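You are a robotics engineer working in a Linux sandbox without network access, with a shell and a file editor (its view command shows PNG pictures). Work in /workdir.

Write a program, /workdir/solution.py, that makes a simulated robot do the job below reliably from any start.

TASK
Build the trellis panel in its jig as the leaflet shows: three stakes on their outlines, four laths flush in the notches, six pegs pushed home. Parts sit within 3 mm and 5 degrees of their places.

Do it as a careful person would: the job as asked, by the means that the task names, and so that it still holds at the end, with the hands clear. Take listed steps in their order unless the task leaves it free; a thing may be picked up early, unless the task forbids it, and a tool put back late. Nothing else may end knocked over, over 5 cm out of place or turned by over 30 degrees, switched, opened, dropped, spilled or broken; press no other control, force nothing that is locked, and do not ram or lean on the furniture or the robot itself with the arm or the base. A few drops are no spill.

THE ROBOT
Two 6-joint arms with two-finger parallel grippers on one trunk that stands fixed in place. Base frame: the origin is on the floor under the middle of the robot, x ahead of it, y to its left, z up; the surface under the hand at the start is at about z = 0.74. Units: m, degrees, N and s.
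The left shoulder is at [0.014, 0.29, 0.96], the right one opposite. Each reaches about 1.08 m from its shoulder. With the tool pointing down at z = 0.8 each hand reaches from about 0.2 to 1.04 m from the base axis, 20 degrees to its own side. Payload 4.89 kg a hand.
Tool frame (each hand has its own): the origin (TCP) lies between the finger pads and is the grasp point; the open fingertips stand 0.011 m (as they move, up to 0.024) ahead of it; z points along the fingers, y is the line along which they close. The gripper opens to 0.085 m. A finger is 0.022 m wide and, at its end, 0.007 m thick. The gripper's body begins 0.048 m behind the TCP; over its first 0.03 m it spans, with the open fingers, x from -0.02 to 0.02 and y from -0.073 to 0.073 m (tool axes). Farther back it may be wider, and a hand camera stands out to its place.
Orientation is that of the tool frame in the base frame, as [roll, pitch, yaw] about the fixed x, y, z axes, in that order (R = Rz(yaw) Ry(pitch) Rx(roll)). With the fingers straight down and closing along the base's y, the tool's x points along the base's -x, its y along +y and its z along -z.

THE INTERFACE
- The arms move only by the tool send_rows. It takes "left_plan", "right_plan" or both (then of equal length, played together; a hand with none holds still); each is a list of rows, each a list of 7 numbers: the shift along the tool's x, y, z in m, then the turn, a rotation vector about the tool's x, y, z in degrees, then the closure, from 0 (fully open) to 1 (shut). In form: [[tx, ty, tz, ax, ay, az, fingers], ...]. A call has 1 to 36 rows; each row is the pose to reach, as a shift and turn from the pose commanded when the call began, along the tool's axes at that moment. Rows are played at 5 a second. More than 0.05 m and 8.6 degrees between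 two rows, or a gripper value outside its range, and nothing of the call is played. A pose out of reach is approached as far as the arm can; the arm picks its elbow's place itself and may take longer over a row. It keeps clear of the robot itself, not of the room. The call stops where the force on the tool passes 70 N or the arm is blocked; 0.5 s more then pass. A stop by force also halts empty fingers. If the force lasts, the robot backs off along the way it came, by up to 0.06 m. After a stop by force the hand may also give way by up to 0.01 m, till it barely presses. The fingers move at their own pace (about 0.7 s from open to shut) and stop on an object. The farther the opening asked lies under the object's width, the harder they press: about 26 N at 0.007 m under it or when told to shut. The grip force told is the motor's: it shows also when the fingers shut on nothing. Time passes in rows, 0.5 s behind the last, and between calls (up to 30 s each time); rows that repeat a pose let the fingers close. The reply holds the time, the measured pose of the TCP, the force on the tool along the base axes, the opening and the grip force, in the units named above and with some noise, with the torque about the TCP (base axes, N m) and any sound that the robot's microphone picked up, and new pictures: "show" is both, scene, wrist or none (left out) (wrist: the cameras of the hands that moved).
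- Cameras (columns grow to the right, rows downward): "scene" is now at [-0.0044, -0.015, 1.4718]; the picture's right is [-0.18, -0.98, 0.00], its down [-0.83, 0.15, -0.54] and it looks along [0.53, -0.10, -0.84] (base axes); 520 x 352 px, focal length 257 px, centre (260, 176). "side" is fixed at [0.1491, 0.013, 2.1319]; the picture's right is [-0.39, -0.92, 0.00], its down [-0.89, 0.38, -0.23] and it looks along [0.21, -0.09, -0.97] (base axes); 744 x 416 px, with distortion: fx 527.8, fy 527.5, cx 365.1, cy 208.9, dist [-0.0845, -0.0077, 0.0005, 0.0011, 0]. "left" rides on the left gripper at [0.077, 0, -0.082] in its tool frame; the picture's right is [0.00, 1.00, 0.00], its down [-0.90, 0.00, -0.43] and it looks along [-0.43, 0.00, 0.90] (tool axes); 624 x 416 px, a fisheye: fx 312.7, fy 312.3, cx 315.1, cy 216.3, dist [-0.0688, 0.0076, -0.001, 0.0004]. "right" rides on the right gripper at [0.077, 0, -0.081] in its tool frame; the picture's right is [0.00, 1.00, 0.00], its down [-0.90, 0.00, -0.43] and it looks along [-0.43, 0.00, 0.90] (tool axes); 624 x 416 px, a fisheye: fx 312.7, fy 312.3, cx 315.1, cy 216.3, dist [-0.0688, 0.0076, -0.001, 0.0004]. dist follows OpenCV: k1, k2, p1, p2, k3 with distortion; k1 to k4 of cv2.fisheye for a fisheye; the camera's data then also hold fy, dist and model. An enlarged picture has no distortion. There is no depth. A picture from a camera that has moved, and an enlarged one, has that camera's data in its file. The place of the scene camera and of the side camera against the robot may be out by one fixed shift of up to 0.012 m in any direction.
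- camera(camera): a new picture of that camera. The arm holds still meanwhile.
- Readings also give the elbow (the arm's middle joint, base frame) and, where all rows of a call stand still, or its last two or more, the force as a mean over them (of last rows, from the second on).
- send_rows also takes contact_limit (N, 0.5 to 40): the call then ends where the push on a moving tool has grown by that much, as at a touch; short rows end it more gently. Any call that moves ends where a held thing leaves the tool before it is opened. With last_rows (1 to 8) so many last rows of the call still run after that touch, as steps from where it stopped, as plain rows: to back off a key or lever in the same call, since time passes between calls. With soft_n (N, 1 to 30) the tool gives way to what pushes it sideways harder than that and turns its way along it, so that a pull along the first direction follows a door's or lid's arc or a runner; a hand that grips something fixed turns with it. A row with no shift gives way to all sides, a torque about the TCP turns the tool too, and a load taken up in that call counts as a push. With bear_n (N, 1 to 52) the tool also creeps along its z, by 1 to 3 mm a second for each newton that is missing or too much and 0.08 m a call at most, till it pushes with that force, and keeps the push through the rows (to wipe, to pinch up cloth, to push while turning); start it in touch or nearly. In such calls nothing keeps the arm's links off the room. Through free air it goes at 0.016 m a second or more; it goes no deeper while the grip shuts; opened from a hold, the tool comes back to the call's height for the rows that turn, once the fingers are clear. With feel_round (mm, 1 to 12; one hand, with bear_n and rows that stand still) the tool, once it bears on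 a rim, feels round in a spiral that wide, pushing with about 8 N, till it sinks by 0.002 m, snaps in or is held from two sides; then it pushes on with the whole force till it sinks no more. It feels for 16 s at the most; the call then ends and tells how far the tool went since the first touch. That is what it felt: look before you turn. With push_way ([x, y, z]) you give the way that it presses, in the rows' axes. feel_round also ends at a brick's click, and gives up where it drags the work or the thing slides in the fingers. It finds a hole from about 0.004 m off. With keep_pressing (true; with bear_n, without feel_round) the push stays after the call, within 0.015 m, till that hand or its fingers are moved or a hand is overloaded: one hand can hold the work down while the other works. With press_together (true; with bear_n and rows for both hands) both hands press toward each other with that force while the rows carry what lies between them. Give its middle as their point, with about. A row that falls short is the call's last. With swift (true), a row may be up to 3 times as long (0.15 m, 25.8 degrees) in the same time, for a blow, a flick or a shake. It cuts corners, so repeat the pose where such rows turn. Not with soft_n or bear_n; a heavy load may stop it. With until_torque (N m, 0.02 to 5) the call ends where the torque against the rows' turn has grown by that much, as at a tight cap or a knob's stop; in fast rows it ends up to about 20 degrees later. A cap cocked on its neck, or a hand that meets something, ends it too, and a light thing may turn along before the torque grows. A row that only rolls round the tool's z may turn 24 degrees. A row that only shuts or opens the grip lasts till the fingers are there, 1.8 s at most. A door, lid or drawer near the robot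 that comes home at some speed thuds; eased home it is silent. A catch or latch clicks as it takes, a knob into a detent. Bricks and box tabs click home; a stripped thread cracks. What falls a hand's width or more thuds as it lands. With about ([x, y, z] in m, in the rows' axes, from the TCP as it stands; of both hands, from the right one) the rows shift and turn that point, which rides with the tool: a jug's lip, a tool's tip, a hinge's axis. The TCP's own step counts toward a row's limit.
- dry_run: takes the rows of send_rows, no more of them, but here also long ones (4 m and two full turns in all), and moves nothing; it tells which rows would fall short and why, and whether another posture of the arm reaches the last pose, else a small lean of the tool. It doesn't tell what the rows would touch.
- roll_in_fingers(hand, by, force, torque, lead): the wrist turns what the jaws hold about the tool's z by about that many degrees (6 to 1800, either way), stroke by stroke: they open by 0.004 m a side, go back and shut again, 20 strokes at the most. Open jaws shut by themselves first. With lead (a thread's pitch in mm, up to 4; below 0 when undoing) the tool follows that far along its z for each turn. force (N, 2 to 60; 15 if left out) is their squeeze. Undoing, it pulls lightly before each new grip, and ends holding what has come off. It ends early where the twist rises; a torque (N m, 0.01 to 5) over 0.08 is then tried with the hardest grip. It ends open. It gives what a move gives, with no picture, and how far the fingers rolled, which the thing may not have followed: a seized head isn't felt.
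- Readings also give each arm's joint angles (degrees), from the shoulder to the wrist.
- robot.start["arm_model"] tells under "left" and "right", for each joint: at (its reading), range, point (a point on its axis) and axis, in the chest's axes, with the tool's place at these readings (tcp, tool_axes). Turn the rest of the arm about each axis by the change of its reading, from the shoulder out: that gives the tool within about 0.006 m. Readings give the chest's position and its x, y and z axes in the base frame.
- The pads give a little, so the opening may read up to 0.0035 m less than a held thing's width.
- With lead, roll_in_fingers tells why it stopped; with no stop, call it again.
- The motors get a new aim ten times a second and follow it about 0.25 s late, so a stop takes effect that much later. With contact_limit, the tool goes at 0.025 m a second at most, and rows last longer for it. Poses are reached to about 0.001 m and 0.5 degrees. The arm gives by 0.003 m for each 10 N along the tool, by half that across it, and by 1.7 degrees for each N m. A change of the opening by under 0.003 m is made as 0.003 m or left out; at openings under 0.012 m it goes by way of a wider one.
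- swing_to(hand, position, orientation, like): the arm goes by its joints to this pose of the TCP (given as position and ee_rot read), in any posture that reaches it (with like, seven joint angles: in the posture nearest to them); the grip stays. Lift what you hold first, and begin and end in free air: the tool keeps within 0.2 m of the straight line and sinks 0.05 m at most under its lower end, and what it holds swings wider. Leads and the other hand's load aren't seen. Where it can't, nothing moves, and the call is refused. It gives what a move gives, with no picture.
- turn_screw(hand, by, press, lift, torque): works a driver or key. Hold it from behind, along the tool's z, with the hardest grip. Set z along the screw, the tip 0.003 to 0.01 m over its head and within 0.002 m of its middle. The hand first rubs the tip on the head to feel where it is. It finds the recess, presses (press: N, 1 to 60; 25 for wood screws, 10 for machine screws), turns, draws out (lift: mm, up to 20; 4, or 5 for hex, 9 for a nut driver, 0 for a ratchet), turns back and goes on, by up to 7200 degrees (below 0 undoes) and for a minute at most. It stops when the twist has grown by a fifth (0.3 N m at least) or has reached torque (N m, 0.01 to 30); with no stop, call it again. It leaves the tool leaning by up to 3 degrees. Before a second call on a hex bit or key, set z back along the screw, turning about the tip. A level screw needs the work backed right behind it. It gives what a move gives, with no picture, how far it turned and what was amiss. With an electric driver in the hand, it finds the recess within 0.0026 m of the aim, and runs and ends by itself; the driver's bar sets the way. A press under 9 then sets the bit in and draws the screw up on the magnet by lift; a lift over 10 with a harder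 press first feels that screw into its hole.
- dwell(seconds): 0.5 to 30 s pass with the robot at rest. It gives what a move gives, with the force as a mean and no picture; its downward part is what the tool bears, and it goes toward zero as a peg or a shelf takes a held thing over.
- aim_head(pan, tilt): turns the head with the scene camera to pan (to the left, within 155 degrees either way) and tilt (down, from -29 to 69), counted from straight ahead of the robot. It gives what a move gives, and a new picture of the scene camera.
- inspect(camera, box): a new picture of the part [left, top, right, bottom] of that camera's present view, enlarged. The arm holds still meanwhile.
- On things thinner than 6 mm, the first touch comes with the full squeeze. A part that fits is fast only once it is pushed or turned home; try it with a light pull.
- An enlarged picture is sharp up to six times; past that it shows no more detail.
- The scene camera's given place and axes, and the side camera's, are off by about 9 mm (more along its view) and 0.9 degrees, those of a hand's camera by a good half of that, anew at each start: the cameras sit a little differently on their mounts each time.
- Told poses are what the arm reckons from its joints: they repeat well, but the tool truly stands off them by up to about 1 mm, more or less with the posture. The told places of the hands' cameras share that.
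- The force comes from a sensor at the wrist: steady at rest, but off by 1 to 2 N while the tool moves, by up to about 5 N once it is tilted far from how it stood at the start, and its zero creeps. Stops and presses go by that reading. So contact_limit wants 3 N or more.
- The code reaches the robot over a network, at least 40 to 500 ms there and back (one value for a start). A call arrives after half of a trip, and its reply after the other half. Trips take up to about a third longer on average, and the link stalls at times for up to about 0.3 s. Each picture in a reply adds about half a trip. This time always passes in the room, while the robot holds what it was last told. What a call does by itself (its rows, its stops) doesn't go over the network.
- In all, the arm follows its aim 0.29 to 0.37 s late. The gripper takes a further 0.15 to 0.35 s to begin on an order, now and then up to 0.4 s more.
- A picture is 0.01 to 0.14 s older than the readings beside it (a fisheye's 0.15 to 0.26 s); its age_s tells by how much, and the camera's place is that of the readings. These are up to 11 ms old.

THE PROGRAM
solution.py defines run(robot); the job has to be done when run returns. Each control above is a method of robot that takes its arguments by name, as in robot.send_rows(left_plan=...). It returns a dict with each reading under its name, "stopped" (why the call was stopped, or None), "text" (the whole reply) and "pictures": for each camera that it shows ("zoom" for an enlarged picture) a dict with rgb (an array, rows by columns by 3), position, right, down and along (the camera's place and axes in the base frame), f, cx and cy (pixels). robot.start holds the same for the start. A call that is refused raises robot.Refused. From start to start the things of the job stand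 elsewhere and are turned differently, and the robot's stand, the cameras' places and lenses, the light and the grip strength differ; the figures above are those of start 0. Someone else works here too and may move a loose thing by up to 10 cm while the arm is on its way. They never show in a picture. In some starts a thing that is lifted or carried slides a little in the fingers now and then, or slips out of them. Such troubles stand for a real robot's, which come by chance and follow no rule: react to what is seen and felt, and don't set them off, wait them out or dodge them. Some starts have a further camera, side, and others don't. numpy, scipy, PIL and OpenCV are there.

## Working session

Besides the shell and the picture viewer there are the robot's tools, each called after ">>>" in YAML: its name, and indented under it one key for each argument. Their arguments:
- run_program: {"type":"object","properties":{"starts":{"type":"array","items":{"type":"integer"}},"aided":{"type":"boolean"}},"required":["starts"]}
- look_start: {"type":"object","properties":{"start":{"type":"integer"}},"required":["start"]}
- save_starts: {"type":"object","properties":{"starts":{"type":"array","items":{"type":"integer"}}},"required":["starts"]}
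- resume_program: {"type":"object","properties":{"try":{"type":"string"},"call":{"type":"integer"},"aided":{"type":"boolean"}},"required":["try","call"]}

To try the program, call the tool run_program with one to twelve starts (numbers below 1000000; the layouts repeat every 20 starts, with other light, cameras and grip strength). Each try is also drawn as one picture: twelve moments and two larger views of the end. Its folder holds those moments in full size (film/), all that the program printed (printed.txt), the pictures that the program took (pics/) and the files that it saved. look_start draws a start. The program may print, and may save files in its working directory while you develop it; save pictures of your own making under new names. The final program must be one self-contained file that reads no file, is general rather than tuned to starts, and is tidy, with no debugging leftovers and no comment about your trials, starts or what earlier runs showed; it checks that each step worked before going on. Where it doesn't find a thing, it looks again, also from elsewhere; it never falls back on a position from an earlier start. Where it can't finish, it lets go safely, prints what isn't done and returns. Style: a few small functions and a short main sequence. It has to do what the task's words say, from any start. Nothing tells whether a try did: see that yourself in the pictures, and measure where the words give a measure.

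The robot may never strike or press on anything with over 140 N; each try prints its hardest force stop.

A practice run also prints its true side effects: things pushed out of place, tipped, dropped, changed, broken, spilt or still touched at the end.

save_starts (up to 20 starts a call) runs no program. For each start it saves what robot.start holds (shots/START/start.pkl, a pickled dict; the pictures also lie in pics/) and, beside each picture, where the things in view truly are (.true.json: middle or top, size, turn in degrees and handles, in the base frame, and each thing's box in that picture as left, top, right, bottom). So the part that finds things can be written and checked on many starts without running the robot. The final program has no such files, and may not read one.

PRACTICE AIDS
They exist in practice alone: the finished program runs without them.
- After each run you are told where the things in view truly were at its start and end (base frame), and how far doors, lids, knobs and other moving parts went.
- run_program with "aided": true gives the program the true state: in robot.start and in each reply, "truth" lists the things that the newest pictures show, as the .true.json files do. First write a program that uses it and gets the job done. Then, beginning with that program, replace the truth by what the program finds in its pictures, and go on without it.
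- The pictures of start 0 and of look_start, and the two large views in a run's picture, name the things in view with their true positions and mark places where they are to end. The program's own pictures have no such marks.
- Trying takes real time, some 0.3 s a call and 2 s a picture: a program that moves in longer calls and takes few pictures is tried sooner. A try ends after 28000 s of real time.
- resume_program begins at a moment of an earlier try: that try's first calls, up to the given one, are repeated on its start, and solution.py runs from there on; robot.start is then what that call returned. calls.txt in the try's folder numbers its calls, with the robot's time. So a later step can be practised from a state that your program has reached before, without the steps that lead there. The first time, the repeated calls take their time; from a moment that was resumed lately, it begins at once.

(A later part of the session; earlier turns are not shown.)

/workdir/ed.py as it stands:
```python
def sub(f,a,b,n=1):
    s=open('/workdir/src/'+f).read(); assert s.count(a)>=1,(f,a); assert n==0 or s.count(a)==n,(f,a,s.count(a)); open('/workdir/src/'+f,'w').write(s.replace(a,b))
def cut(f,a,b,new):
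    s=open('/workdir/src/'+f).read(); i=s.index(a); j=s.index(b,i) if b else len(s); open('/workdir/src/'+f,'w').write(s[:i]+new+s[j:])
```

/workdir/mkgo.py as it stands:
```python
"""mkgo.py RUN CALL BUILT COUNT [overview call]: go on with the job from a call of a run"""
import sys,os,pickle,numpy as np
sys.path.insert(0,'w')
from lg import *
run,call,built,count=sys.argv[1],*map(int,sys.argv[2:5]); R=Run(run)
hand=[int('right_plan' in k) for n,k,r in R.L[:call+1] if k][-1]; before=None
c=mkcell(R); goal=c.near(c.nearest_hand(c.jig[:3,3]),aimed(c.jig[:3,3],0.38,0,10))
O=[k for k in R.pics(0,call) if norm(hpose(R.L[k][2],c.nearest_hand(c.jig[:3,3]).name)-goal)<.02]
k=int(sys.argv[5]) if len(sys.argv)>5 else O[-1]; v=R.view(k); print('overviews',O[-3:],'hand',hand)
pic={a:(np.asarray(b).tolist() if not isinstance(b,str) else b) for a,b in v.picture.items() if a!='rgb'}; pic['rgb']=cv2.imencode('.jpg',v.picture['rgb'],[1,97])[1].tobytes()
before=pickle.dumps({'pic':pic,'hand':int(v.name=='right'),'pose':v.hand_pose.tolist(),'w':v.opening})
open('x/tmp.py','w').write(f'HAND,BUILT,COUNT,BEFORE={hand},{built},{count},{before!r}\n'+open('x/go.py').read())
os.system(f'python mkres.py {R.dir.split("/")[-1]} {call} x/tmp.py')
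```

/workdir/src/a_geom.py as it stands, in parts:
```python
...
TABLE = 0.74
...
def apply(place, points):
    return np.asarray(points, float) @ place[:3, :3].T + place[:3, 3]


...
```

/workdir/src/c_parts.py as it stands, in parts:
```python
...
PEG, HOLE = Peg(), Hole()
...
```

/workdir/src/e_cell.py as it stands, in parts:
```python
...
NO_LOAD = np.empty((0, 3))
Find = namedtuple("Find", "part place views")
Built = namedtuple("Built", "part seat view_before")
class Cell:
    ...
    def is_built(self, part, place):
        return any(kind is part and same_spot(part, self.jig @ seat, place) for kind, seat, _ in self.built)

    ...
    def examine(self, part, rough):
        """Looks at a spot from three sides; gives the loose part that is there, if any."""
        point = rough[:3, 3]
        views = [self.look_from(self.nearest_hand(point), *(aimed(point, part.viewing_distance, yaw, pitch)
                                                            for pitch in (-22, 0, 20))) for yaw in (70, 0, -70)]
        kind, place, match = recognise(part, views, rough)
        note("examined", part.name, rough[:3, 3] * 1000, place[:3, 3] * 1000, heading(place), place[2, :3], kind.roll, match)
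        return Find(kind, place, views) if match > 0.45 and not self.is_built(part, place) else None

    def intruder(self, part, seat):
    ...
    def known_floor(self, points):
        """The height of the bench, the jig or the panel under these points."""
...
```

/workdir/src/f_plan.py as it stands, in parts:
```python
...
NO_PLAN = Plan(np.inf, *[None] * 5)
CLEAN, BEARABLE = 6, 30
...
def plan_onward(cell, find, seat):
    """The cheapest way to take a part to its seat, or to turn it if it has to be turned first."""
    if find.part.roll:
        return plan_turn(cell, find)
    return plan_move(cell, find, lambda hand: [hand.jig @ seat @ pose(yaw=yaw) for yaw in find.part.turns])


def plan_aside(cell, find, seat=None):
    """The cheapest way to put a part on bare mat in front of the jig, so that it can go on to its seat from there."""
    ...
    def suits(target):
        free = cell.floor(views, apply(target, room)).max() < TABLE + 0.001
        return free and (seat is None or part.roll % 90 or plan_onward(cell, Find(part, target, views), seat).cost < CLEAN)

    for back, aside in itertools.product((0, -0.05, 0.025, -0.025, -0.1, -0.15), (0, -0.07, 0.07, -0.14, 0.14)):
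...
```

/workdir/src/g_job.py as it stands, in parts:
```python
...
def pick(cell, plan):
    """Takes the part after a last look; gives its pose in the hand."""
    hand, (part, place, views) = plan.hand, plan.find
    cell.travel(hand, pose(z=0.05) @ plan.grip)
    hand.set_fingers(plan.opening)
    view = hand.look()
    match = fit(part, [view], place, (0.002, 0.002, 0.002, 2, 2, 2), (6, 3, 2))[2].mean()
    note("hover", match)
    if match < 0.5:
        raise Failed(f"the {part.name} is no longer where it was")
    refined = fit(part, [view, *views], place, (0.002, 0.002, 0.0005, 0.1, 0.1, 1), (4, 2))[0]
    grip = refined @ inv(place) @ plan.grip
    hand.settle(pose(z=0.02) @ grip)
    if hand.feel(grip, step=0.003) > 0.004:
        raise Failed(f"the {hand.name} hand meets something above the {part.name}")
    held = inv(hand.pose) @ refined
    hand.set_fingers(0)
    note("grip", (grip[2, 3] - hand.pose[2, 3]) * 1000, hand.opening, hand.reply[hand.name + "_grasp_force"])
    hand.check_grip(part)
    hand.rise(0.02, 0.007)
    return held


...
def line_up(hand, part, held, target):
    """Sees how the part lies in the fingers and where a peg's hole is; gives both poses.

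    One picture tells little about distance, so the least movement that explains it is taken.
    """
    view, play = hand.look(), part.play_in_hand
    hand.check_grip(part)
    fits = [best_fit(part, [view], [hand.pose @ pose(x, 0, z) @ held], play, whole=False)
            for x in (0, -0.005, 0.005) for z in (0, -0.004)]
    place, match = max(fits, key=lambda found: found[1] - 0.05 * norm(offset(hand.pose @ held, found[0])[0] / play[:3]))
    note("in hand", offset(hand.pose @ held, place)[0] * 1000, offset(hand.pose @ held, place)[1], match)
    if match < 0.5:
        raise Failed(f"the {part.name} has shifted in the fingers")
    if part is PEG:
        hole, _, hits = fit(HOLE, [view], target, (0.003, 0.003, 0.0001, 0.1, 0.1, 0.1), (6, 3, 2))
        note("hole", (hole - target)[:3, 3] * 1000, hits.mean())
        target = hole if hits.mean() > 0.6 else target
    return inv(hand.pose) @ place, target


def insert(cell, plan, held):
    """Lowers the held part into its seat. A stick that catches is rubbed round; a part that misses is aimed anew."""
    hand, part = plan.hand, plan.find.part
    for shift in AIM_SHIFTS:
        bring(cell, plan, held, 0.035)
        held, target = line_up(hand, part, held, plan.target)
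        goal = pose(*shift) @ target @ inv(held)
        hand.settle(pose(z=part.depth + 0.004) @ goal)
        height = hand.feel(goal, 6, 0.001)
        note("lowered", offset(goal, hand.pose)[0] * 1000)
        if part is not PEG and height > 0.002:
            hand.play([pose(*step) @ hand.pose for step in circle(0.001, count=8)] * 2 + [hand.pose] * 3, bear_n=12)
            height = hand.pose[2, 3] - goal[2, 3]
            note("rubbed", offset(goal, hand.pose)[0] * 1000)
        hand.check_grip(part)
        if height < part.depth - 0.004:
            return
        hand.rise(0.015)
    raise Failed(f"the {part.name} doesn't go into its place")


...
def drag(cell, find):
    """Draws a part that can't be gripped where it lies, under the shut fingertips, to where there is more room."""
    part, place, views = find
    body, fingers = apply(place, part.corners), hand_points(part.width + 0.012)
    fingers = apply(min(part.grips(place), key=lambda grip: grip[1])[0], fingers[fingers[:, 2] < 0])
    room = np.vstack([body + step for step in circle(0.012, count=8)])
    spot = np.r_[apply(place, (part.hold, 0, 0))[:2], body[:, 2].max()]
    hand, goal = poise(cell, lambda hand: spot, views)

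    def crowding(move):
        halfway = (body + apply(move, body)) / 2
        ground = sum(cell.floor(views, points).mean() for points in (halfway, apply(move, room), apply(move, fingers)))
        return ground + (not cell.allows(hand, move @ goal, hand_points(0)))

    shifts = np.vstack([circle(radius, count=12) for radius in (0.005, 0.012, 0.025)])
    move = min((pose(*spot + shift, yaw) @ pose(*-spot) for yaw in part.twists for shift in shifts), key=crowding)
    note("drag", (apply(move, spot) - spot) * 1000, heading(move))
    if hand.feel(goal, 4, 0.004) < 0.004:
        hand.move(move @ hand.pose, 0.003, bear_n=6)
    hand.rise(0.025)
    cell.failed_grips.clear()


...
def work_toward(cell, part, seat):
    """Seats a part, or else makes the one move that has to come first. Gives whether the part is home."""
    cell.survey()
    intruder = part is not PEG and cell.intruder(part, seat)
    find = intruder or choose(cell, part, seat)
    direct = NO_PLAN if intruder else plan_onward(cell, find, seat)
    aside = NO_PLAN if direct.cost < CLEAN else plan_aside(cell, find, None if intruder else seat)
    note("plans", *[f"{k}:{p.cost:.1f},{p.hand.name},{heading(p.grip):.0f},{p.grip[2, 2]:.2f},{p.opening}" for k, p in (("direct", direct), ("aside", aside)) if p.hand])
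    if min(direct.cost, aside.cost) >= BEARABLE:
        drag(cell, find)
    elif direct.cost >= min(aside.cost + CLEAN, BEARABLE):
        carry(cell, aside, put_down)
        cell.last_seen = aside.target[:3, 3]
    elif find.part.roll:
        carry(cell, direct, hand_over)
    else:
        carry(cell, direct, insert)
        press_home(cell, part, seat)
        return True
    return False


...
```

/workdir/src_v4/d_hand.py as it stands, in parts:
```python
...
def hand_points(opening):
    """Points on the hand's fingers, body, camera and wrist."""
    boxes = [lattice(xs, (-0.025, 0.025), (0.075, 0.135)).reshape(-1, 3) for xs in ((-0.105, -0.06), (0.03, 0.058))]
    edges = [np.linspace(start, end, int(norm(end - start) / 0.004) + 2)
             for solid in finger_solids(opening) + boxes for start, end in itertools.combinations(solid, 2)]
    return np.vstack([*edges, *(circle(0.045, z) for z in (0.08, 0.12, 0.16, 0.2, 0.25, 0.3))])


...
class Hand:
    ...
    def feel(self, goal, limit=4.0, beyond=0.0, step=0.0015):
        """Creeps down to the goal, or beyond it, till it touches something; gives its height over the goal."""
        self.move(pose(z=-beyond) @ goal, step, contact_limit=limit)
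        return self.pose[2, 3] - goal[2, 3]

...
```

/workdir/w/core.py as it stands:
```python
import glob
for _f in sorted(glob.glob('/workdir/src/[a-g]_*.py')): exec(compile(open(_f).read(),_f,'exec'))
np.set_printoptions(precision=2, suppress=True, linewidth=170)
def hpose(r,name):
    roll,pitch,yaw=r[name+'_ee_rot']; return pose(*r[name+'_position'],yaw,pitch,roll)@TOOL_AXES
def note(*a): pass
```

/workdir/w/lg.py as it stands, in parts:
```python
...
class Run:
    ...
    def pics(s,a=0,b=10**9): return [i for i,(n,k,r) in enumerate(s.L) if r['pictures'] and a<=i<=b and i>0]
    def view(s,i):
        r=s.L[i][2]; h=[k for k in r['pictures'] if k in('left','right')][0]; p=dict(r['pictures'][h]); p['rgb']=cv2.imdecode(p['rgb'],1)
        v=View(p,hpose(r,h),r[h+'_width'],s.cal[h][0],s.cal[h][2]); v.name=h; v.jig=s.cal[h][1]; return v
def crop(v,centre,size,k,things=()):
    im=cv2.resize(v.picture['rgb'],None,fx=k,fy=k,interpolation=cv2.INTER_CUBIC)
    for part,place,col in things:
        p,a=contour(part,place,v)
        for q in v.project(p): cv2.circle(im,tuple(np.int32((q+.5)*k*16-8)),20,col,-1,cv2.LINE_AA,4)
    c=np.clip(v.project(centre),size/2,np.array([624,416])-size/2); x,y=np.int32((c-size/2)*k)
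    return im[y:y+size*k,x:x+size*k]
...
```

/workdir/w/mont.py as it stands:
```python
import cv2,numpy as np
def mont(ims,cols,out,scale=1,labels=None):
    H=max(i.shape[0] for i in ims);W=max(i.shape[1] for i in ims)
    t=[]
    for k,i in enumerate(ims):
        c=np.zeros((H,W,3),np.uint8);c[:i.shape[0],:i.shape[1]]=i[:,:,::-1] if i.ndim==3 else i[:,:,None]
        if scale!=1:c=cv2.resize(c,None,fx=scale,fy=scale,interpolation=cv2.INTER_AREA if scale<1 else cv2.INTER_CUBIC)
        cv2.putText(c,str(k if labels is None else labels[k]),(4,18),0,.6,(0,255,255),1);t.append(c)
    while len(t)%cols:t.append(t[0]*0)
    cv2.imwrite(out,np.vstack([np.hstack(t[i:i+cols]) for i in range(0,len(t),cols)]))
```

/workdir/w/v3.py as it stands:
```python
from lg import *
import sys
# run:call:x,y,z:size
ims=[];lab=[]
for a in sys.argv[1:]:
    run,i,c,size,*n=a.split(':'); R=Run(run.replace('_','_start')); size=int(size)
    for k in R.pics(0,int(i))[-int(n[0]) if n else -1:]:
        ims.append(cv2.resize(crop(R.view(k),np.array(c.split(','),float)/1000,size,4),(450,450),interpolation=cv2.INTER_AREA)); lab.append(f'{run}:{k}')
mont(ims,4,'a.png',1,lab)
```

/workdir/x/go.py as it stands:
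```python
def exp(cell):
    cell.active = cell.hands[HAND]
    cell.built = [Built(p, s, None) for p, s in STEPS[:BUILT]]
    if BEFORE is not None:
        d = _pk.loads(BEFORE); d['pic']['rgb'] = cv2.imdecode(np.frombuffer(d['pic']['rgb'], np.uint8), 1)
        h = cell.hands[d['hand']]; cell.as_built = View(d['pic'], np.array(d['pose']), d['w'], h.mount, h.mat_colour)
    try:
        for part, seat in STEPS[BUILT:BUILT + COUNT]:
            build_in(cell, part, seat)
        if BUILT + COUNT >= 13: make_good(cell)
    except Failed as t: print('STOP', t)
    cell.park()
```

View /workdir/w/a.png

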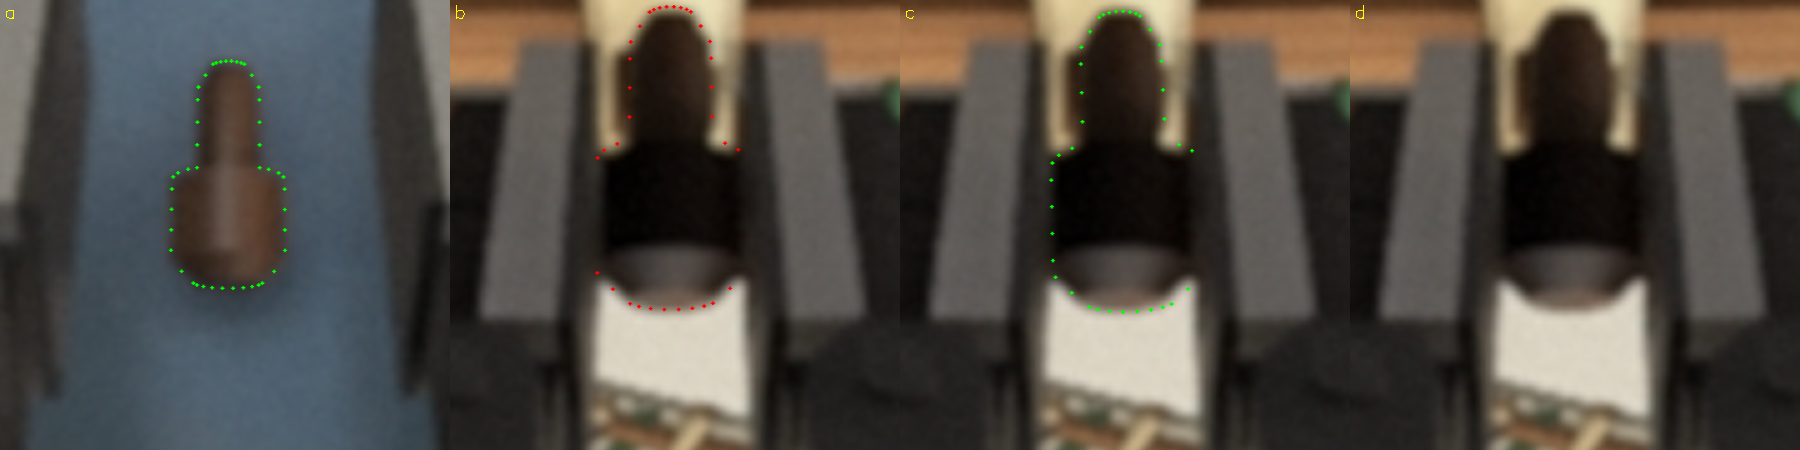

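```bash
cd /workdir && awk '$1>=640 && $1<=878' runs/035_start74/notes.txt | cut -c1-120 | grep -v examined; grep calibrated runs/035_start74/notes.txt; for f in runs/019_*/notes.txt runs/031_*/notes.txt runs/035_*/notes.txt; do grep -B1 ' hole ' $f | grep 'in hand' | sed "s|^|${f:5:12} |"; done | tr -d '[]' | awk '{d=sqrt($5*$5+$6*$6+$7*$7); n++; if (d>1.5) print} END{print n}'
```

```text
647 plans direct:0.0,right,-0,1.00,0.026
650 hover 0.971
656 grip 0.012 0.014 36.9
661 in hand [0.16 0.01 0.11] [-0.18  0.05 -0.  ] 1.0
661 hole [-0.04 -0.58 -0.01] 1.0
666 lowered [ 0.12  0.2  -0.85]
676 pressed 8 -0.179 1.5
695 plans direct:0.0,right,-0,1.00,0.026
698 hover 1.0
704 grip 0.017 0.014 36.2
709 in hand [ 0.25  0.88 -0.23] [-1.19 -0.02 -0.03] 1.0
709 hole [-0.24  0.51 -0.01] 1.0
714 lowered [-0.2  -0.24 -0.87]
724 pressed 8 -0.18 2.1
745 plans direct:0.0,right,-0,1.00,0.026
748 hover 0.941
754 grip -0.315 0.014 36.8
759 in hand [0.29 0.25 0.17] [-0.63  0.01 -0.01] 1.0
759 hole [ 0.06  0.03 -0.01] 1.0
764 lowered [-0.22 -0.06 -0.51]
774 pressed 8 -0.08 1.2
834 plans aside:0.4,right,46,1.00,0.026
839 hover 1.0
845 grip 0.024 0.014 36.4
862 plans direct:2.6,left,-134,0.53,0.026
866 hover 1.0
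872 grip -0.73 0.014 36.9
876 !!DROP peg [ 25.28 125.76  60.22]
878 FAILED dropped for the test
28 calibrated left [647.93   9.67 752.59] 90.0 0.757 [0.8  0.07 0.74] 4.0
51 calibrated right [647.83   9.96 752.87] 89.89 0.751 [0.8  0.08 0.74] 4.0
019_start26/ 646 in hand -0.89 -0.65 -2.09  0.61 -0.51 -0.01 0.758
019_start31/ 681 in hand -1.74  0.06  0.59 -0.3   0.34 -0.01 0.725
031_start42/ 753 in hand -0.65  0.42 -1.75 -0.81 -1.15  0.03 1.0
031_start42/ 998 in hand  2.45  0.71 -0.75 -0.47  2.22 -0.   0.949
031_start49/ 582 in hand  3.48 -0.88 -4.71  1.7   2.42 -0.01 0.971
031_start49/ 673 in hand  1.62 -1.12 -2.69  1.97  0.12 -0.04 1.0
031_start50/ 568 in hand  2.08 -0.04 -1.98  0.37  1.06 -0.   0.967
031_start50/ 612 in hand  3.47 -0.   -3.93 -0.08  3.1   0.04 0.97
031_start50/ 678 in hand  3.46 -0.34 -4.09 -0.55  3.35  0.04 0.971
031_start50/ 894 in hand  2.62 -0.17 -0.95 -0.41  0.25 -0.   0.975
031_start54/ 583 in hand  5.05  0.42 -1.32 -0.36  2.51  0.   0.976
031_start54/ 603 in hand  2.51 -0.1  -0.55  0.56  3.75 -0.01 0.951
031_start54/ 703 in hand  4.72  0.25 -1.6  -0.19  4.66 -0.01 0.976
031_start54/ 795 in hand  1.96  0.45 -2.66 -1.3   1.01  0.03 1.0
031_start54/ 841 in hand  1.77  0.79 -2.87 -1.86 -0.26  0.02 1.0
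031_start54/ 851 in hand  3.41 -0.18 -4.4   0.99  3.53 -0.   0.971
031_start54/ 899 in hand  1.81  0.82 -2.76 -2.14  0.05  0.02 0.97
031_start54/ 1095 in hand  2.51 -0.02 -0.53 -0.68  3.49 -0.01 1.0
035_start38/ 783 in hand  1.79 -1.33 -2.23 2.53 1.75 0.01 0.971
035_start74/ 977 in hand  2.88  0.36 -0.64 -1.02  1.53 -0.02 1.0
147
```

```bash
cd /workdir && for f in runs/0{09,11,19,31,35}_*/notes.txt; do grep 'in hand' $f | sed "s|^|${f:5:12} |"; done | tr -d '[]' | awk '{d=sqrt($5*$5+$6*$6+$7*$7); n++; if (d>2 || $9>3 || $9<-3) print} END{print n}'
```

```text
011_start7/n 284 in hand  0.69 -0.33  1.93 -0.    0.56 -0.05 0.94
019_start26/ 646 in hand -0.89 -0.65 -2.09  0.61 -0.51 -0.01 0.758
031_start42/ 998 in hand  2.45  0.71 -0.75 -0.47  2.22 -0.   0.949
031_start49/ 582 in hand  3.48 -0.88 -4.71  1.7   2.42 -0.01 0.971
031_start49/ 673 in hand  1.62 -1.12 -2.69  1.97  0.12 -0.04 1.0
031_start50/ 568 in hand  2.08 -0.04 -1.98  0.37  1.06 -0.   0.967
031_start50/ 612 in hand  3.47 -0.   -3.93 -0.08  3.1   0.04 0.97
031_start50/ 678 in hand  3.46 -0.34 -4.09 -0.55  3.35  0.04 0.971
031_start50/ 894 in hand  2.62 -0.17 -0.95 -0.41  0.25 -0.   0.975
031_start54/ 583 in hand  5.05  0.42 -1.32 -0.36  2.51  0.   0.976
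031_start54/ 603 in hand  2.51 -0.1  -0.55  0.56  3.75 -0.01 0.951
031_start54/ 703 in hand  4.72  0.25 -1.6  -0.19  4.66 -0.01 0.976
031_start54/ 795 in hand  1.96  0.45 -2.66 -1.3   1.01  0.03 1.0
031_start54/ 841 in hand  1.77  0.79 -2.87 -1.86 -0.26  0.02 1.0
031_start54/ 851 in hand  3.41 -0.18 -4.4   0.99  3.53 -0.   0.971
031_start54/ 899 in hand  1.81  0.82 -2.76 -2.14  0.05  0.02 0.97
031_start54/ 1095 in hand  2.51 -0.02 -0.53 -0.68  3.49 -0.01 1.0
031_start56/ 98 in hand -0.69 -0.4  -2.25  0.   -1.19 -0.15 1.0
031_start56/ 184 in hand 2.84 0.42 1.36  0.   -3.07  0.16 0.846
031_start56/ 195 in hand -2.65 -0.34  0.98  0.   -0.52  0.21 0.385
035_start38/ 783 in hand  1.79 -1.33 -2.23 2.53 1.75 0.01 0.971
035_start74/ 977 in hand  2.88  0.36 -0.64 -1.02  1.53 -0.02 1.0
513
```

```bash
cd /workdir/w && cat > t21.py <<'E'
from lg import *
R=Run('035_start74'); print(R.pics(720,1050))
K=[k for k in R.pics(720,1050) if R.view(k).hand_pose[2,3]>0.98 and abs(R.view(k).hand_pose[0,3]-.7)<.05 and abs(R.view(k).hand_pose[1,3])<.1]
print(K)
mont([crop(R.view(k),np.array([.66,.085,.77]),150,3) for k in K[:8]],4,'a.png',1,[str(k) for k in K])
E
python t21.py
```

```text
[729, 733, 735, 737, 739, 741, 743, 745, 748, 759, 779, 783, 785, 787, 789, 792, 794, 796, 798, 801, 803, 805, 807, 810, 812, 814, 816, 818, 820, 822, 824, 826, 828, 830, 832, 834, 839, 856, 858, 860, 862, 866, 881, 885, 887, 889, 892, 894, 897, 899, 901, 903, 906, 909, 911, 913, 915, 918, 920, 922, 924, 926, 928, 930, 932, 936, 953, 956, 958, 960, 965, 977, 997, 999, 1001, 1003, 1005, 1007, 1009, 1014, 1023, 1043, 1045]
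[729, 779, 856, 881, 953, 997, 1043]
```

View /workdir/w/a.png

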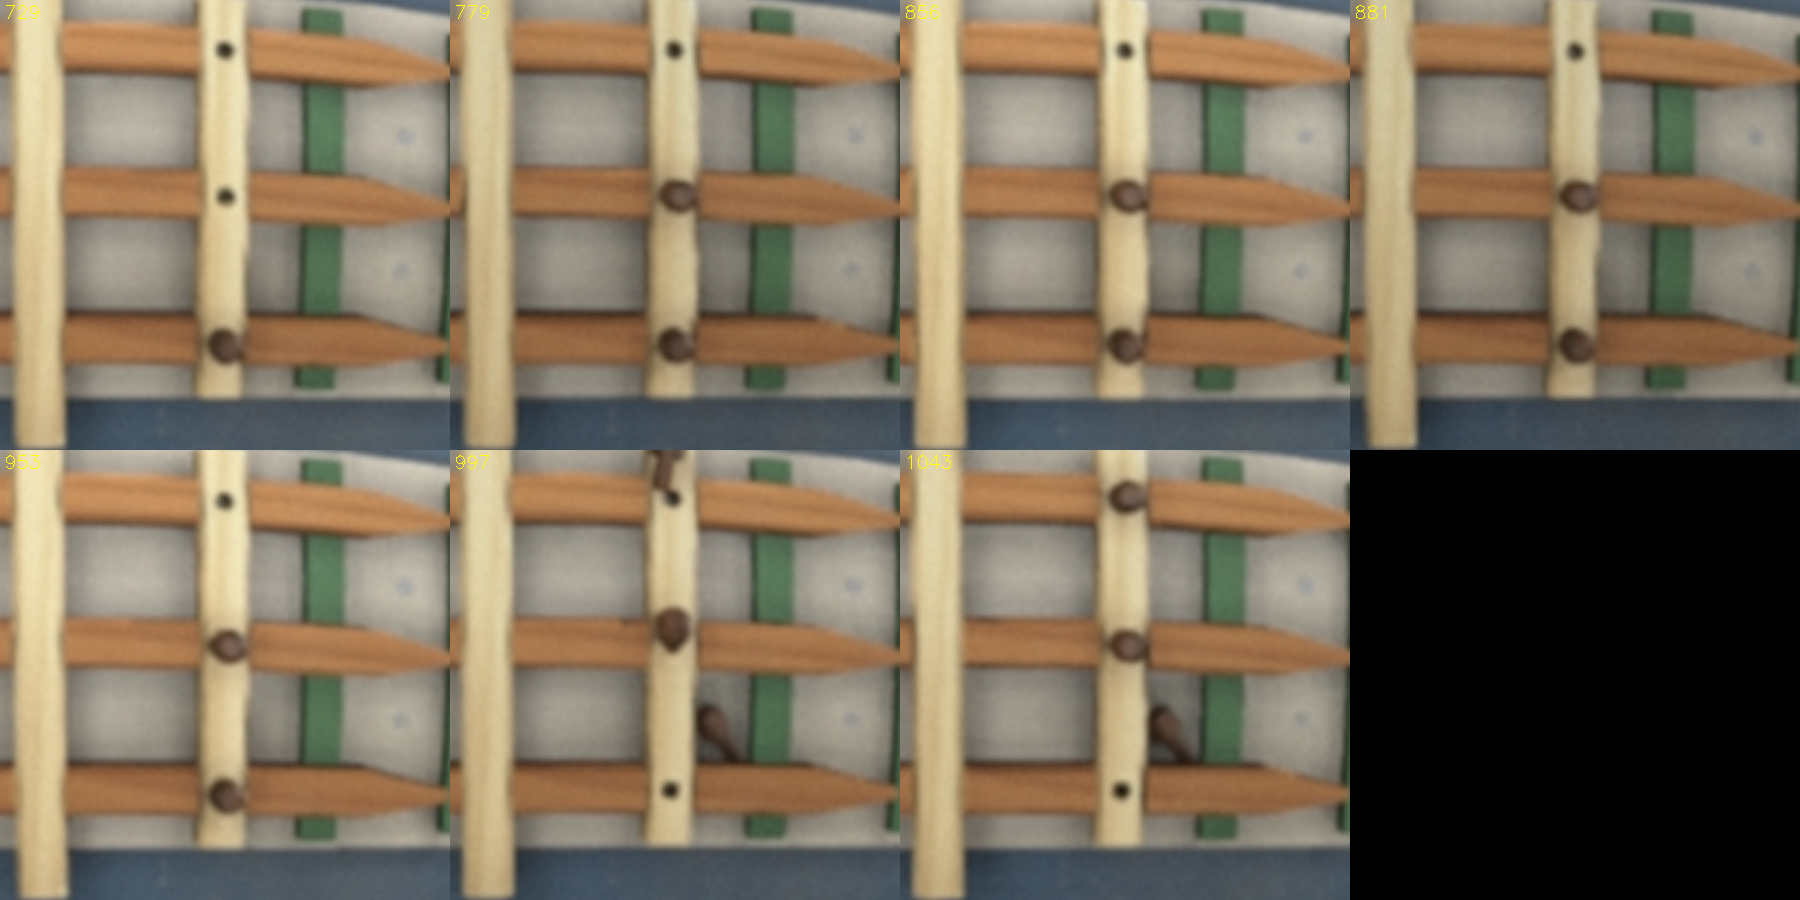

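```bash
cd /workdir && cp -r src src_v5 && cat > /tmp/e.py <<'E'
from ed import *
sub('g_job.py','found[1] - 0.05 * norm','found[1] - 0.1 * norm')
sub('g_job.py','''        height = hand.feel(goal, 6, 0.001)
''','''        fingers = apply(goal, hand_points(hand.opening))
        height = hand.feel(goal, 6, min(np.min(fingers[:, 2] - cell.known_floor(fingers)), 0.001))
''')
sub('g_job.py','''    """Lowers the held part into its seat. A stick that catches is rubbed round; a part that misses is aimed anew."""
''','''    """Lowers the held part into its seat, as far as the fingers stay off the panel.

    A stick that catches is rubbed round; a part that misses is aimed anew.
    """
''')
E
PYTHONPATH=. python /tmp/e.py; awk '$1>=442 && $1<=570' runs/035_start44/notes.txt | cut -c1-120; echo; awk '$1>=289 && $1<=481' runs/035_start76/notes.txt | cut -c1-120;  echo; awk '$1>=434 && $1<=600' runs/035_start38/notes.txt | cut -c1-120; cat w/t16.py | head -30
```

```text
442 !!DROP long lath [25.22 17.61 55.75]
444 FAILED dropped for the test
453 examined long lath [655.28 -83.95 748.  ] [667.09 -91.92 776.16] -41.609 [-0.   -0.03  1.  ] 0 0.381
469 examined long lath [784.99 194.56 748.  ] [789.29 172.9  766.75] -141.365 [ 0. -0.  1.] 30 0.109
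482 examined long lath [ 778.1 -677.6  748. ] [ 778.1 -677.6  748. ] 145.0 [0. 0. 1.] 0 0
489 examined long lath [940.28 222.05 748.  ] [945.08 226.3  748.  ] 42.739 [-0. -0.  1.] 90 0.119
496 examined long lath [1026.3  -677.81  748.  ] [1026.3  -677.81  748.  ] 145.0 [0. 0. 1.] 0 0
496 FAILED no loose long lath was found
504 examined long lath [654.43 -83.59 748.  ] [666.95 -92.05 775.73] -41.663 [-0.   -0.03  1.  ] 0 0.4
518 examined long lath [ 885.19 -149.42  748.  ] [ 885.19 -149.42  748.  ] 90.0 [0. 0. 1.] 0 0
530 examined long lath [ 701.6  -226.54  748.  ] [ 701.6  -226.54  748.  ] -0.0 [0. 0. 1.] 0 0
536 examined long lath [777.2 -84.3 748. ] [776.69 -85.34 741.45] 89.933 [ 0.   -0.03  1.  ] 120 0.357
542 examined long lath [ 711.19 -248.42  748.  ] [ 711.19 -248.42  748.  ] -0.0 [0. 0. 1.] 0 0
548 examined long lath [ 728.11 -128.72  748.  ] [ 715.83 -117.9   770.55] -90.076 [0.   0.03 1.  ] 90 0.119
555 examined long lath [945.43 225.41 748.  ] [945.45 225.07 747.99] 42.015 [-0.  0.  1.] -90 0.102
562 examined long lath [ 764.6  -412.54  748.  ] [ 764.6  -412.54  748.  ] 15.0 [0. 0. 1.] 0 0
568 examined long lath [ 431.   -104.94  748.  ] [ 431.   -104.94  748.  ] 87.5 [0. 0. 1.] 0 0
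568 FAILED no loose long lath was found

289 !!DROP drilled lath [243.35  -0.83  58.51]
291 FAILED dropped for the test
312 examined drilled lath [789.31 219.93 748.  ] [789.31 219.93 748.  ] 40.0 [0. 0. 1.] 0 0
319 examined drilled lath [ 789.31 -293.07  748.  ] [ 789.31 -293.07  748.  ] 142.5 [0. 0. 1.] 0 0
327 examined drilled lath [ 994.52 -621.69  748.  ] [ 994.52 -621.69  748.  ] 145.0 [0. 0. 1.] 0 0
335 examined drilled lath [ 751.72 -619.55  748.  ] [ 751.72 -619.55  748.  ] 145.0 [0. 0. 1.] 0 0
342 examined drilled lath [684.59 315.81 748.  ] [685.58 314.79 747.74] -0.029 [-0.  0.  1.] 0 0.262
348 examined drilled lath [654.64 210.67 748.  ] [655.54 210.77 747.87] 175.682 [ 0. -0.  1.] 0 0.194
354 examined drilled lath [735.59 519.81 748.  ] [735.59 519.81 748.  ] 35.0 [0. 0. 1.] 0 0
360 examined drilled lath [927.64 234.67 748.  ] [927.64 234.67 748.  ] 35.0 [0. 0. 1.] 0 0
367 examined drilled lath [ 948.64 -275.33  748.  ] [ 948.64 -275.33  748.  ] 145.0 [0. 0. 1.] 0 0
374 examined drilled lath [981.31 219.93 748.  ] [981.31 219.93 748.  ] -0.0 [0. 0. 1.] 0 0
381 examined drilled lath [ 856.86 -127.92  748.  ] [ 854.01 -123.9   748.06] 86.24 [ 0. -0.  1.] 0 0.121
388 examined drilled lath [ 912.31 -224.07  748.  ] [ 927.41 -211.31  779.29] -7.948 [-0.04 -0.    1.  ] 0 0.116
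388 FAILED no loose drilled lath was found
411 examined drilled lath [640.2  316.18 748.  ] [642.58 315.18 744.26] 179.958 [ 0.   -0.11  0.99] 120 0.24
417 examined drilled lath [611.69 215.92 748.  ] [612.47 214.1  747.93] -4.288 [0. 0. 1.] 0 0.136
423 examined drilled lath [700.07 202.94 748.  ] [687.25 191.51 765.94] 165.2 [ 0.03 -0.07  1.  ] 0 0.383
429 examined drilled lath [933.42 239.05 748.  ] [938.15 246.99 748.01] -146.072 [0. 0. 1.] 0 0.116
436 examined drilled lath [ 939.42 -270.95  748.  ] [ 939.42 -270.95  748.  ] 147.5 [0. 0. 1.] 0 0
443 examined drilled lath [617.78  -7.64 748.  ] [620.14 -16.04 747.95] -90.261 [-0.  0.  1.] 0 0.224
449 examined drilled lath [ 497.55 -155.75  748.  ] [ 497.55 -155.75  748.  ] 90.0 [0. 0. 1.] 0 0
455 examined drilled lath [776.69 -15.08 748.  ] [780.6  -12.82 738.67] -89.98 [-0.01  0.26  0.97] 90 0.344
461 examined drilled lath [ 782.55 -368.75  748.  ] [ 782.55 -368.75  748.  ] 15.0 [0. 0. 1.] 0 0
468 examined drilled lath [ 893.55 -209.75  748.  ] [ 915.36 -201.79  756.42] -3.592 [-0.16  0.    0.99] 0 0.167
475 examined drilled lath [ 698.55 -245.75  748.  ] [ 693.   -246.39  747.91] -179.979 [-0. -0.  1.] 90 0.173
481 examined drilled lath [728.78 -13.64 748.  ] [716.17  -0.85 778.84] 90.184 [-0.   -0.08  1.  ] 0 0.155
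481 FAILED no loose drilled lath was found

434 !!DROP long lath [80.16  7.42 57.37]
436 FAILED dropped for the test
446 examined long lath [692.3  218.91 748.  ] [690.32 221.29 747.73] -176.275 [0. 0. 1.] 0 0.878
446 plans direct:0.6,right,4,1.00,0.032
451 hover 1.0
457 grip 0.401 0.02 33.1
462 in hand [-0.6   0.18  0.79] [ 0.   -0.49 -0.31] 0.978
467 lowered [-0.13  0.39  0.52]
478 pressed 8 0.055 1.7
487 pressed 8 0.055 1.3
512 examined long lath [ 899.38 -113.95  748.  ] [ 915.14 -121.25  776.71] 74.403 [0.04 0.   1.  ] 0 0.259
519 examined long lath [ 933.19 -228.5   748.  ] [ 941.92 -224.61  748.04] 163.524 [-0.  0.  1.] -90 0.19
526 examined long lath [1045.88  219.36  748.  ] [1045.88  219.36  748.  ] 32.5 [0. 0. 1.] 0 0
526 FAILED no loose long lath was found
549 examined long lath [ 762.35 -280.18  748.  ] [ 762.35 -280.18  748.  ] -0.0 [0. 0. 1.] 0 0
555 examined long lath [ 719.3  -136.47  748.  ] [ 722.08 -135.95  748.01] 89.975 [0. 0. 1.] 180 0.115
561 examined long lath [ 769.47 -132.    748.  ] [ 771.99 -137.3   747.98] -90.512 [-0.  0.  1.] 0 0.17
568 examined long lath [733.46  65.36 748.  ] [733.46  65.36 748.  ] -0.0 [0. 0. 1.] 0 0
575 examined long lath [ 902.16 -100.86  748.  ] [ 921.22 -101.24  780.24] -107.066 [-0.04  0.03  1.  ] 0 0.269
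581 examined long lath [ 746.3  -301.47  748.  ] [ 746.3  -301.47  748.  ] -0.0 [0. 0. 1.] 0 0
587 examined long lath [ 669.35 -133.18  748.  ] [ 671.23 -137.86  747.86] -89.979 [-0.  0.  1.] 0 0.259
593 examined long lath [ 826.4  -137.75  748.  ] [ 825.59 -136.58  747.91] -90.147 [-0. -0.  1.] 0 0.273
599 examined long lath [740.3  -58.47 748.  ] [738.8  -68.2  775.73] -8.427 [-0.    0.01  1.  ] 0 0.644
599 plans direct:0.0,right,-8,1.00,0.032
from lg import *
import sys,time
def middle_line(self, views, rough):
    ends = []
    for side in (-1, 1):
        space = apply(rough, lattice(side * self.half * np.linspace(0.3, 0.9, 12), np.arange(-0.021, 0.021, 0.0015), np.arange(0, 0.04, 0.0015)))
        ridge = 0
        for view in views:
            across = unit(np.cross(space - view.camera[:3, 3], rough[:3, 0]))
            inner, outer = ([view.sample(self.contrast(view), space + way * k * across) for way in (-1, 1)] for k in (0.005, 0.016))
            ridge += ramp(np.min(inner, 0) - np.max(outer, 0), 0, 0.3)
        score = gaussian_filter(ridge.mean(0), 1.5)
        ends.append(space.mean(0)[np.unravel_index(score.argmax(), score.shape)])
    x,y,z = unit(ends[1] - ends[0])
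    return pose(*np.mean(ends, 0), np.degrees(np.arctan2(y,x)), -np.degrees(np.arcsin(z)))
C=[('40',400,DRILLED_LATH,(525,-21,0.5)),('40',474,LONG_LATH,None),('42',128,STAKE,(537.6,13,90)),('42',210,STAKE,(545,11.6,90)),('42',234,STAKE,(546.5,8.6,90)),('42',410,STAKE,(506.5,7,13)),('42',493,DRILLED_LATH,(634.5,127,166)),
('50',288,DRILLED_LATH,(636,127.4,2.5)),('54',296,DRILLED_LATH,(598,156.8,156)),('56',78,STAKE,(690.6,-37.8,90)),('56',170,STAKE,(623.4,-160.8,5)),('56',216,STAKE,(658.5,-158,5)),('56',252,STAKE,(622.7,-160.3,5))]
if __name__=='__main__':
  ims=[]
  for run,i,part,r in C:
    R=Run('031_start'+run); V=[R.view(k) for k in R.pics(0,i)[-3:]]
    if r is None:
        Lath.likeness=lambda s,v: ramp(v.warmth, 0.2, 0.4) * ramp(2*v.greenness-v.warmth, -1.35, -1.15) * ramp(v.brightness, 0.1, 0.4)
        c=mkcell(R,5); o=[k for k in R.pics(0,468) if norm(R.view(k).hand_pose-R.view(468).hand_pose)<.01]; c.as_built=R.view(o[-2]); S=sorted(part.spot(R.view(468),c.loose),key=lambda s:-s[1]); print(o[-2:],[(s[0][:2,3],heading(s[0]),s[1]) for s in S]); rough=S[0][0]
    else: rough=pose(r[0]/1000,r[1]/1000,.748,r[2])
    t=time.time(); line=middle_line(part,V,rough); print(run,i,'line',line[:3,3]*1000,round(heading(line),1),line[2,0].round(2),end=' ')
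    res=[]
    for kind in [part,*part.rolled()]:
        G=[line@pose(x,0,0,yaw,0,roll) for x in (0,-.012,.012) for yaw in ((0,180) if part is STAKE else (0,)) for roll in (0,-30,30)]
        pl,mt=best_fit(kind,V,G,(0.01, 0.01, 0.01, 10, 5, 5)); h=fit(kind,V,pl,(0.01, 0.01, 0.01, 10, 5, 5),(2,))[2].mean()
```

```bash
cd /workdir/w && python v3.py 035_74:1003:686,106,759:100:3 035_74:1063:686,106,759:100:1 035_76:423:690,195,765:300:2 035_44:453:667,-92,776:330:2
```

```text
(no output)
```

View /workdir/w/a.png

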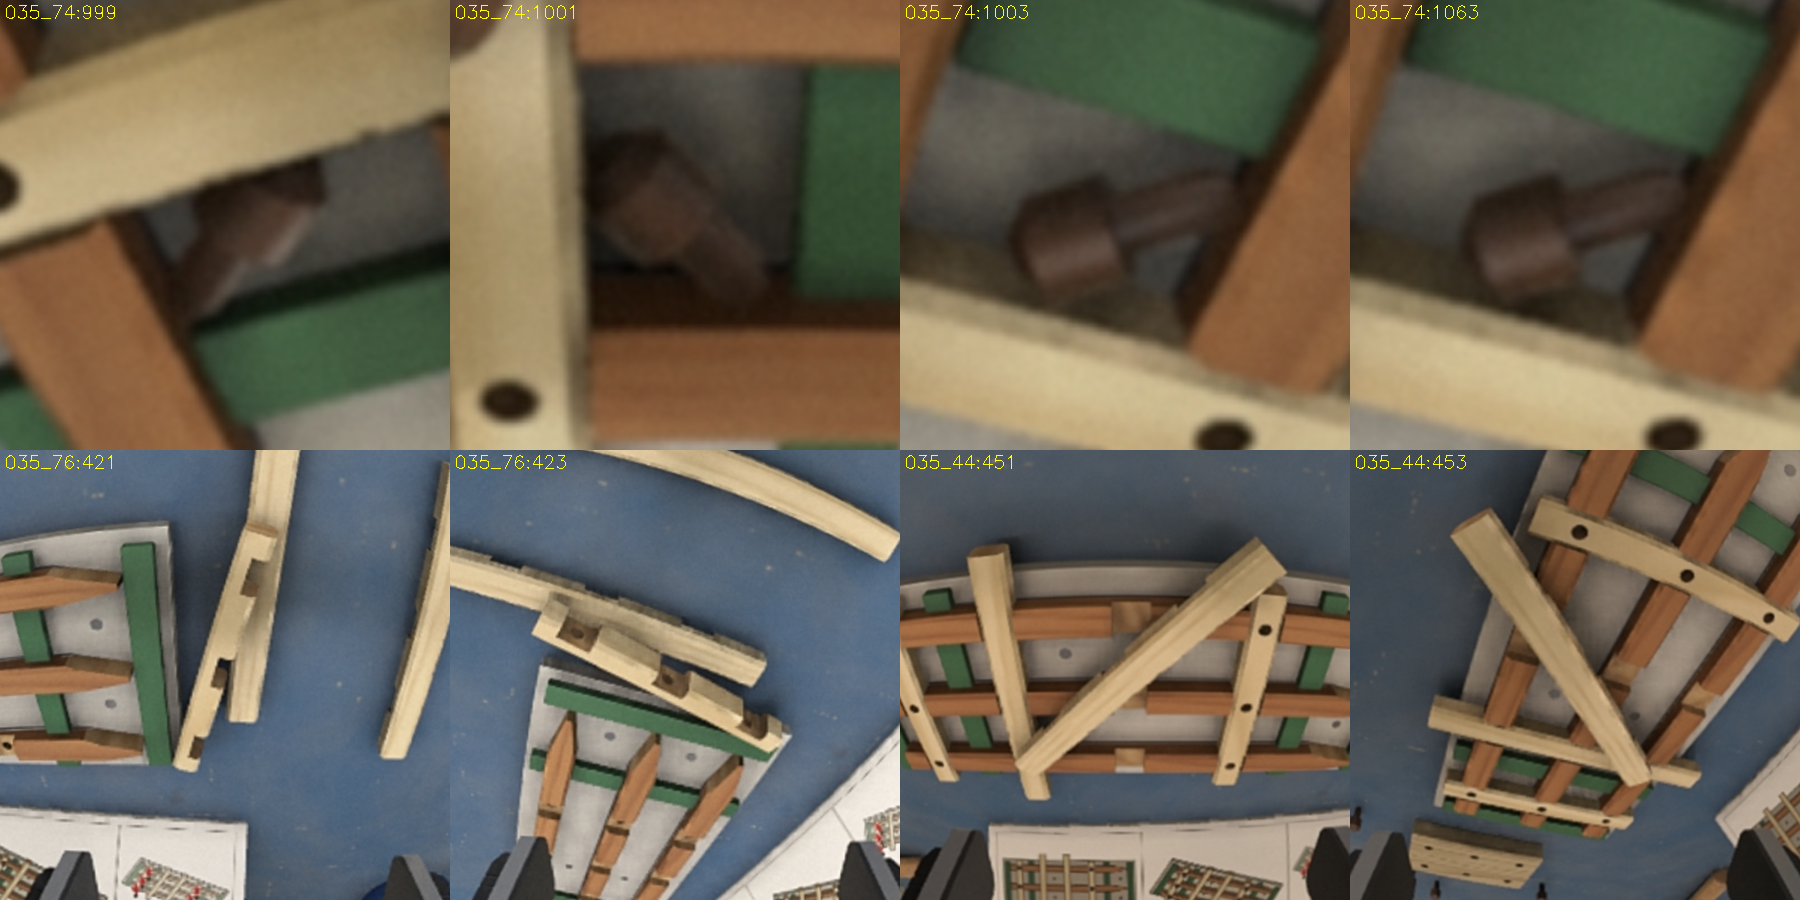

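```bash
cd /workdir && grep -n "Find(\|= find$\|plan.find$\|, plan.find$" src/*.py | cut -c1-170; cat > /tmp/e.py <<'E'
from ed import *
sub('e_cell.py','Find = namedtuple("Find", "part place views")','Find = namedtuple("Find", "part place views sure")')
sub('e_cell.py','''        return Find(kind, place, views) if match > 0.45 and not self.is_built(part, place) else None
''','''        least = 0.33 if self.vain_searches and part is not PEG else 0.45
        if match > least and place[2, 3] > TABLE + 0.003 and not self.is_built(part, place):
            return Find(kind, place, views, match > 0.5)
        return None
''')
sub('f_plan.py','part, place, views = find','part, place, views, _ = find',2)
sub('g_job.py','part, place, views = find','part, place, views, _ = find',1)
sub('g_job.py','hand, (part, place, views) = plan.hand, plan.find','hand, (part, place, views, _) = plan.hand, plan.find')
sub('f_plan.py','''        return free and (seat is None or part.roll % 90 or plan_onward(cell, Find(part, target, views), seat).cost < CLEAN)
''','''        there = find._replace(place=target, views=views)
        return free and (seat is None or part.roll % 90 or plan_onward(cell, there, seat).cost < CLEAN)
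''')
sub('g_job.py','''    direct = NO_PLAN if intruder else plan_onward(cell, find, seat)
    aside = NO_PLAN if direct.cost < CLEAN else plan_aside(cell, find, None if intruder else seat)
''','''    onward = find.sure and not intruder
    direct = plan_onward(cell, find, seat) if onward else NO_PLAN
    aside = NO_PLAN if direct.cost < CLEAN else plan_aside(cell, find, seat if onward else None)
''')
E
PYTHONPATH=. python /tmp/e.py; python mkgo.py 035_start44 444 6 1
```

```text
src/e_cell.py:185:        return Find(kind, place, views) if match > 0.45 and not self.is_built(part, place) else None
src/f_plan.py:25:    part, place, views = find
src/f_plan.py:59:    part, place, views = find
src/f_plan.py:88:        return free and (seat is None or part.roll % 90 or plan_onward(cell, Find(part, target, views), seat).cost < CLEAN)
src/g_job.py:10:    hand, (part, place, views) = plan.hand, plan.find
src/g_job.py:162:    part, place, views = find
overviews [314, 367, 420] hand 0
```

>>> resume_program:
  try: "035_start44"
  call: 444

```text
start 44: the program ran to its end; ended at 1406 s after 119 calls; force stops 0; side effects: none; picture: runs/036_start44/film.png
truly, at the start (base frame, m): notched stake middle [0.482, -0.111, 0.748], turned -90.0 degrees; notched stake middle [0.52, -0.09, 0.748], turned -90.0 degrees; notched stake middle [0.569, -0.134, 0.748], turned -86.0 degrees; drilled lath middle [0.668, 0.161, 0.748], turned -169.0 degrees; long lath middle [0.513, 0.247, 0.748], turned -74.0 degrees; long lath middle [0.751, 0.271, 0.748], turned -8.0 degrees; drilled lath middle [0.695, 0.393, 0.748], turned 166.0 degrees; wooden peg middle [0.457, -0.376, 0.754], turned -165.0 degrees; wooden peg middle [0.491, -0.377, 0.754], turned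 -134.0 degrees; wooden peg middle [0.772, -0.454, 0.754], turned -115.0 degrees; wooden peg middle [0.638, -0.507, 0.754], turned 138.0 degrees; wooden peg middle [0.533, -0.353, 0.754], turned 16.0 degrees; wooden peg middle [0.603, -0.482, 0.754], turned -75.0 degrees; peg holder middle [0.665, -0.39, 0.751], turned -90.0 degrees
truly, at the end (base frame, m): notched stake middle [0.638, -0.09, 0.76], turned -90.0 degrees; notched stake middle [0.698, -0.09, 0.76], turned -90.0 degrees; notched stake middle [0.758, -0.09, 0.76], turned -90.0 degrees; drilled lath middle [0.698, -0.24, 0.76], turned 180.0 degrees; long lath middle [0.698, -0.09, 0.76], turned 0.0 degrees; long lath middle [0.698, -0.165, 0.76], turned 0.0 degrees; drilled lath middle [0.698, -0.015, 0.76], turned -180.0 degrees; wooden peg middle [0.457, -0.376, 0.754], turned -165.0 degrees; wooden peg middle [0.491, -0.377, 0.754], turned -134.0 degrees; wooden peg middle [0.772, -0.454, 0.754], turned -115.0 degrees; wooden peg middle [0.638, -0.507, 0.754], turned 138.0 degrees; wooden peg middle [0.533, -0.353, 0.754], turned 16.0 degrees; wooden peg middle [0.603, -0.482, 0.754], turned -75.0 degrees; grooved post middle [0.582, 0.785, 0.811], turned 90.0 degrees; post holder middle [0.545, 0.825, 0.754], turned -90.0 degrees; short side board middle [0.715, 0.746, 0.77], turned 0.0 degrees
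long lath: no loose long lath was found
```

```bash
cd /workdir && python mkgo.py 035_start76 291 4 1
```

```text
overviews [157, 211, 265] hand 0
```

>>> resume_program:
  try: "035_start76"
  call: 291

```text
start 76: the program ran to its end; ended at 1977 s after 294 calls; force stops 0; side effects: none; picture: runs/037_start76/film.png
truly, at the start (base frame, m): notched stake middle [0.466, -0.24, 0.748], turned 88.0 degrees; notched stake middle [0.513, -0.062, 0.748], turned -90.0 degrees; notched stake middle [0.575, -0.024, 0.748], turned -89.0 degrees; drilled lath middle [0.712, 0.269, 0.748], turned 2.0 degrees; long lath middle [0.635, 0.212, 0.748], turned -4.0 degrees; long lath middle [0.665, 0.315, 0.748], turned 0.0 degrees; drilled lath middle [0.695, 0.427, 0.748], turned 149.0 degrees; wooden peg middle [0.579, -0.238, 0.754], turned -113.0 degrees; wooden peg middle [0.907, -0.313, 0.754], turned -67.0 degrees; wooden peg middle [0.553, -0.321, 0.754], turned -42.0 degrees; wooden peg middle [0.677, -0.262, 0.754], turned -115.0 degrees; wooden peg middle [0.856, -0.307, 0.754], turned -101.0 degrees; wooden peg middle [0.82, -0.349, 0.754], turned 69.0 degrees; peg holder middle [0.665, -0.34, 0.751], turned -90.0 degrees
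truly, at the end (base frame, m): notched stake middle [0.638, -0.041, 0.76], turned -90.0 degrees; notched stake middle [0.698, -0.041, 0.76], turned -90.0 degrees; notched stake middle [0.758, -0.04, 0.76], turned -90.0 degrees; drilled lath middle [0.699, -0.191, 0.76], turned 0.0 degrees; long lath middle [0.635, 0.213, 0.748], turned -4.0 degrees; long lath middle [0.665, 0.315, 0.748], turned 0.0 degrees; drilled lath middle [0.688, 0.19, 0.765], turned 165.0 degrees; wooden peg middle [0.579, -0.238, 0.754], turned -113.0 degrees; wooden peg middle [0.907, -0.313, 0.754], turned -67.0 degrees; wooden peg middle [0.553, -0.321, 0.754], turned -42.0 degrees; wooden peg middle [0.677, -0.262, 0.754], turned -115.0 degrees; wooden peg middle [0.856, -0.307, 0.754], turned -101.0 degrees; wooden peg middle [0.82, -0.349, 0.754], turned 69.0 degrees; grooved post middle [0.508, 0.835, 0.811], turned 0.0 degrees; grooved post middle [0.582, 0.835, 0.811], turned 90.0 degrees; post holder middle [0.545, 0.875, 0.754], turned -90.0 degrees
drilled lath: no loose drilled lath was found
drilled lath: the drilled lath is no longer where it was
drilled lath: no loose drilled lath was found
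drilled lath: no loose drilled lath was found
STOP a drilled lath could not be built in
```

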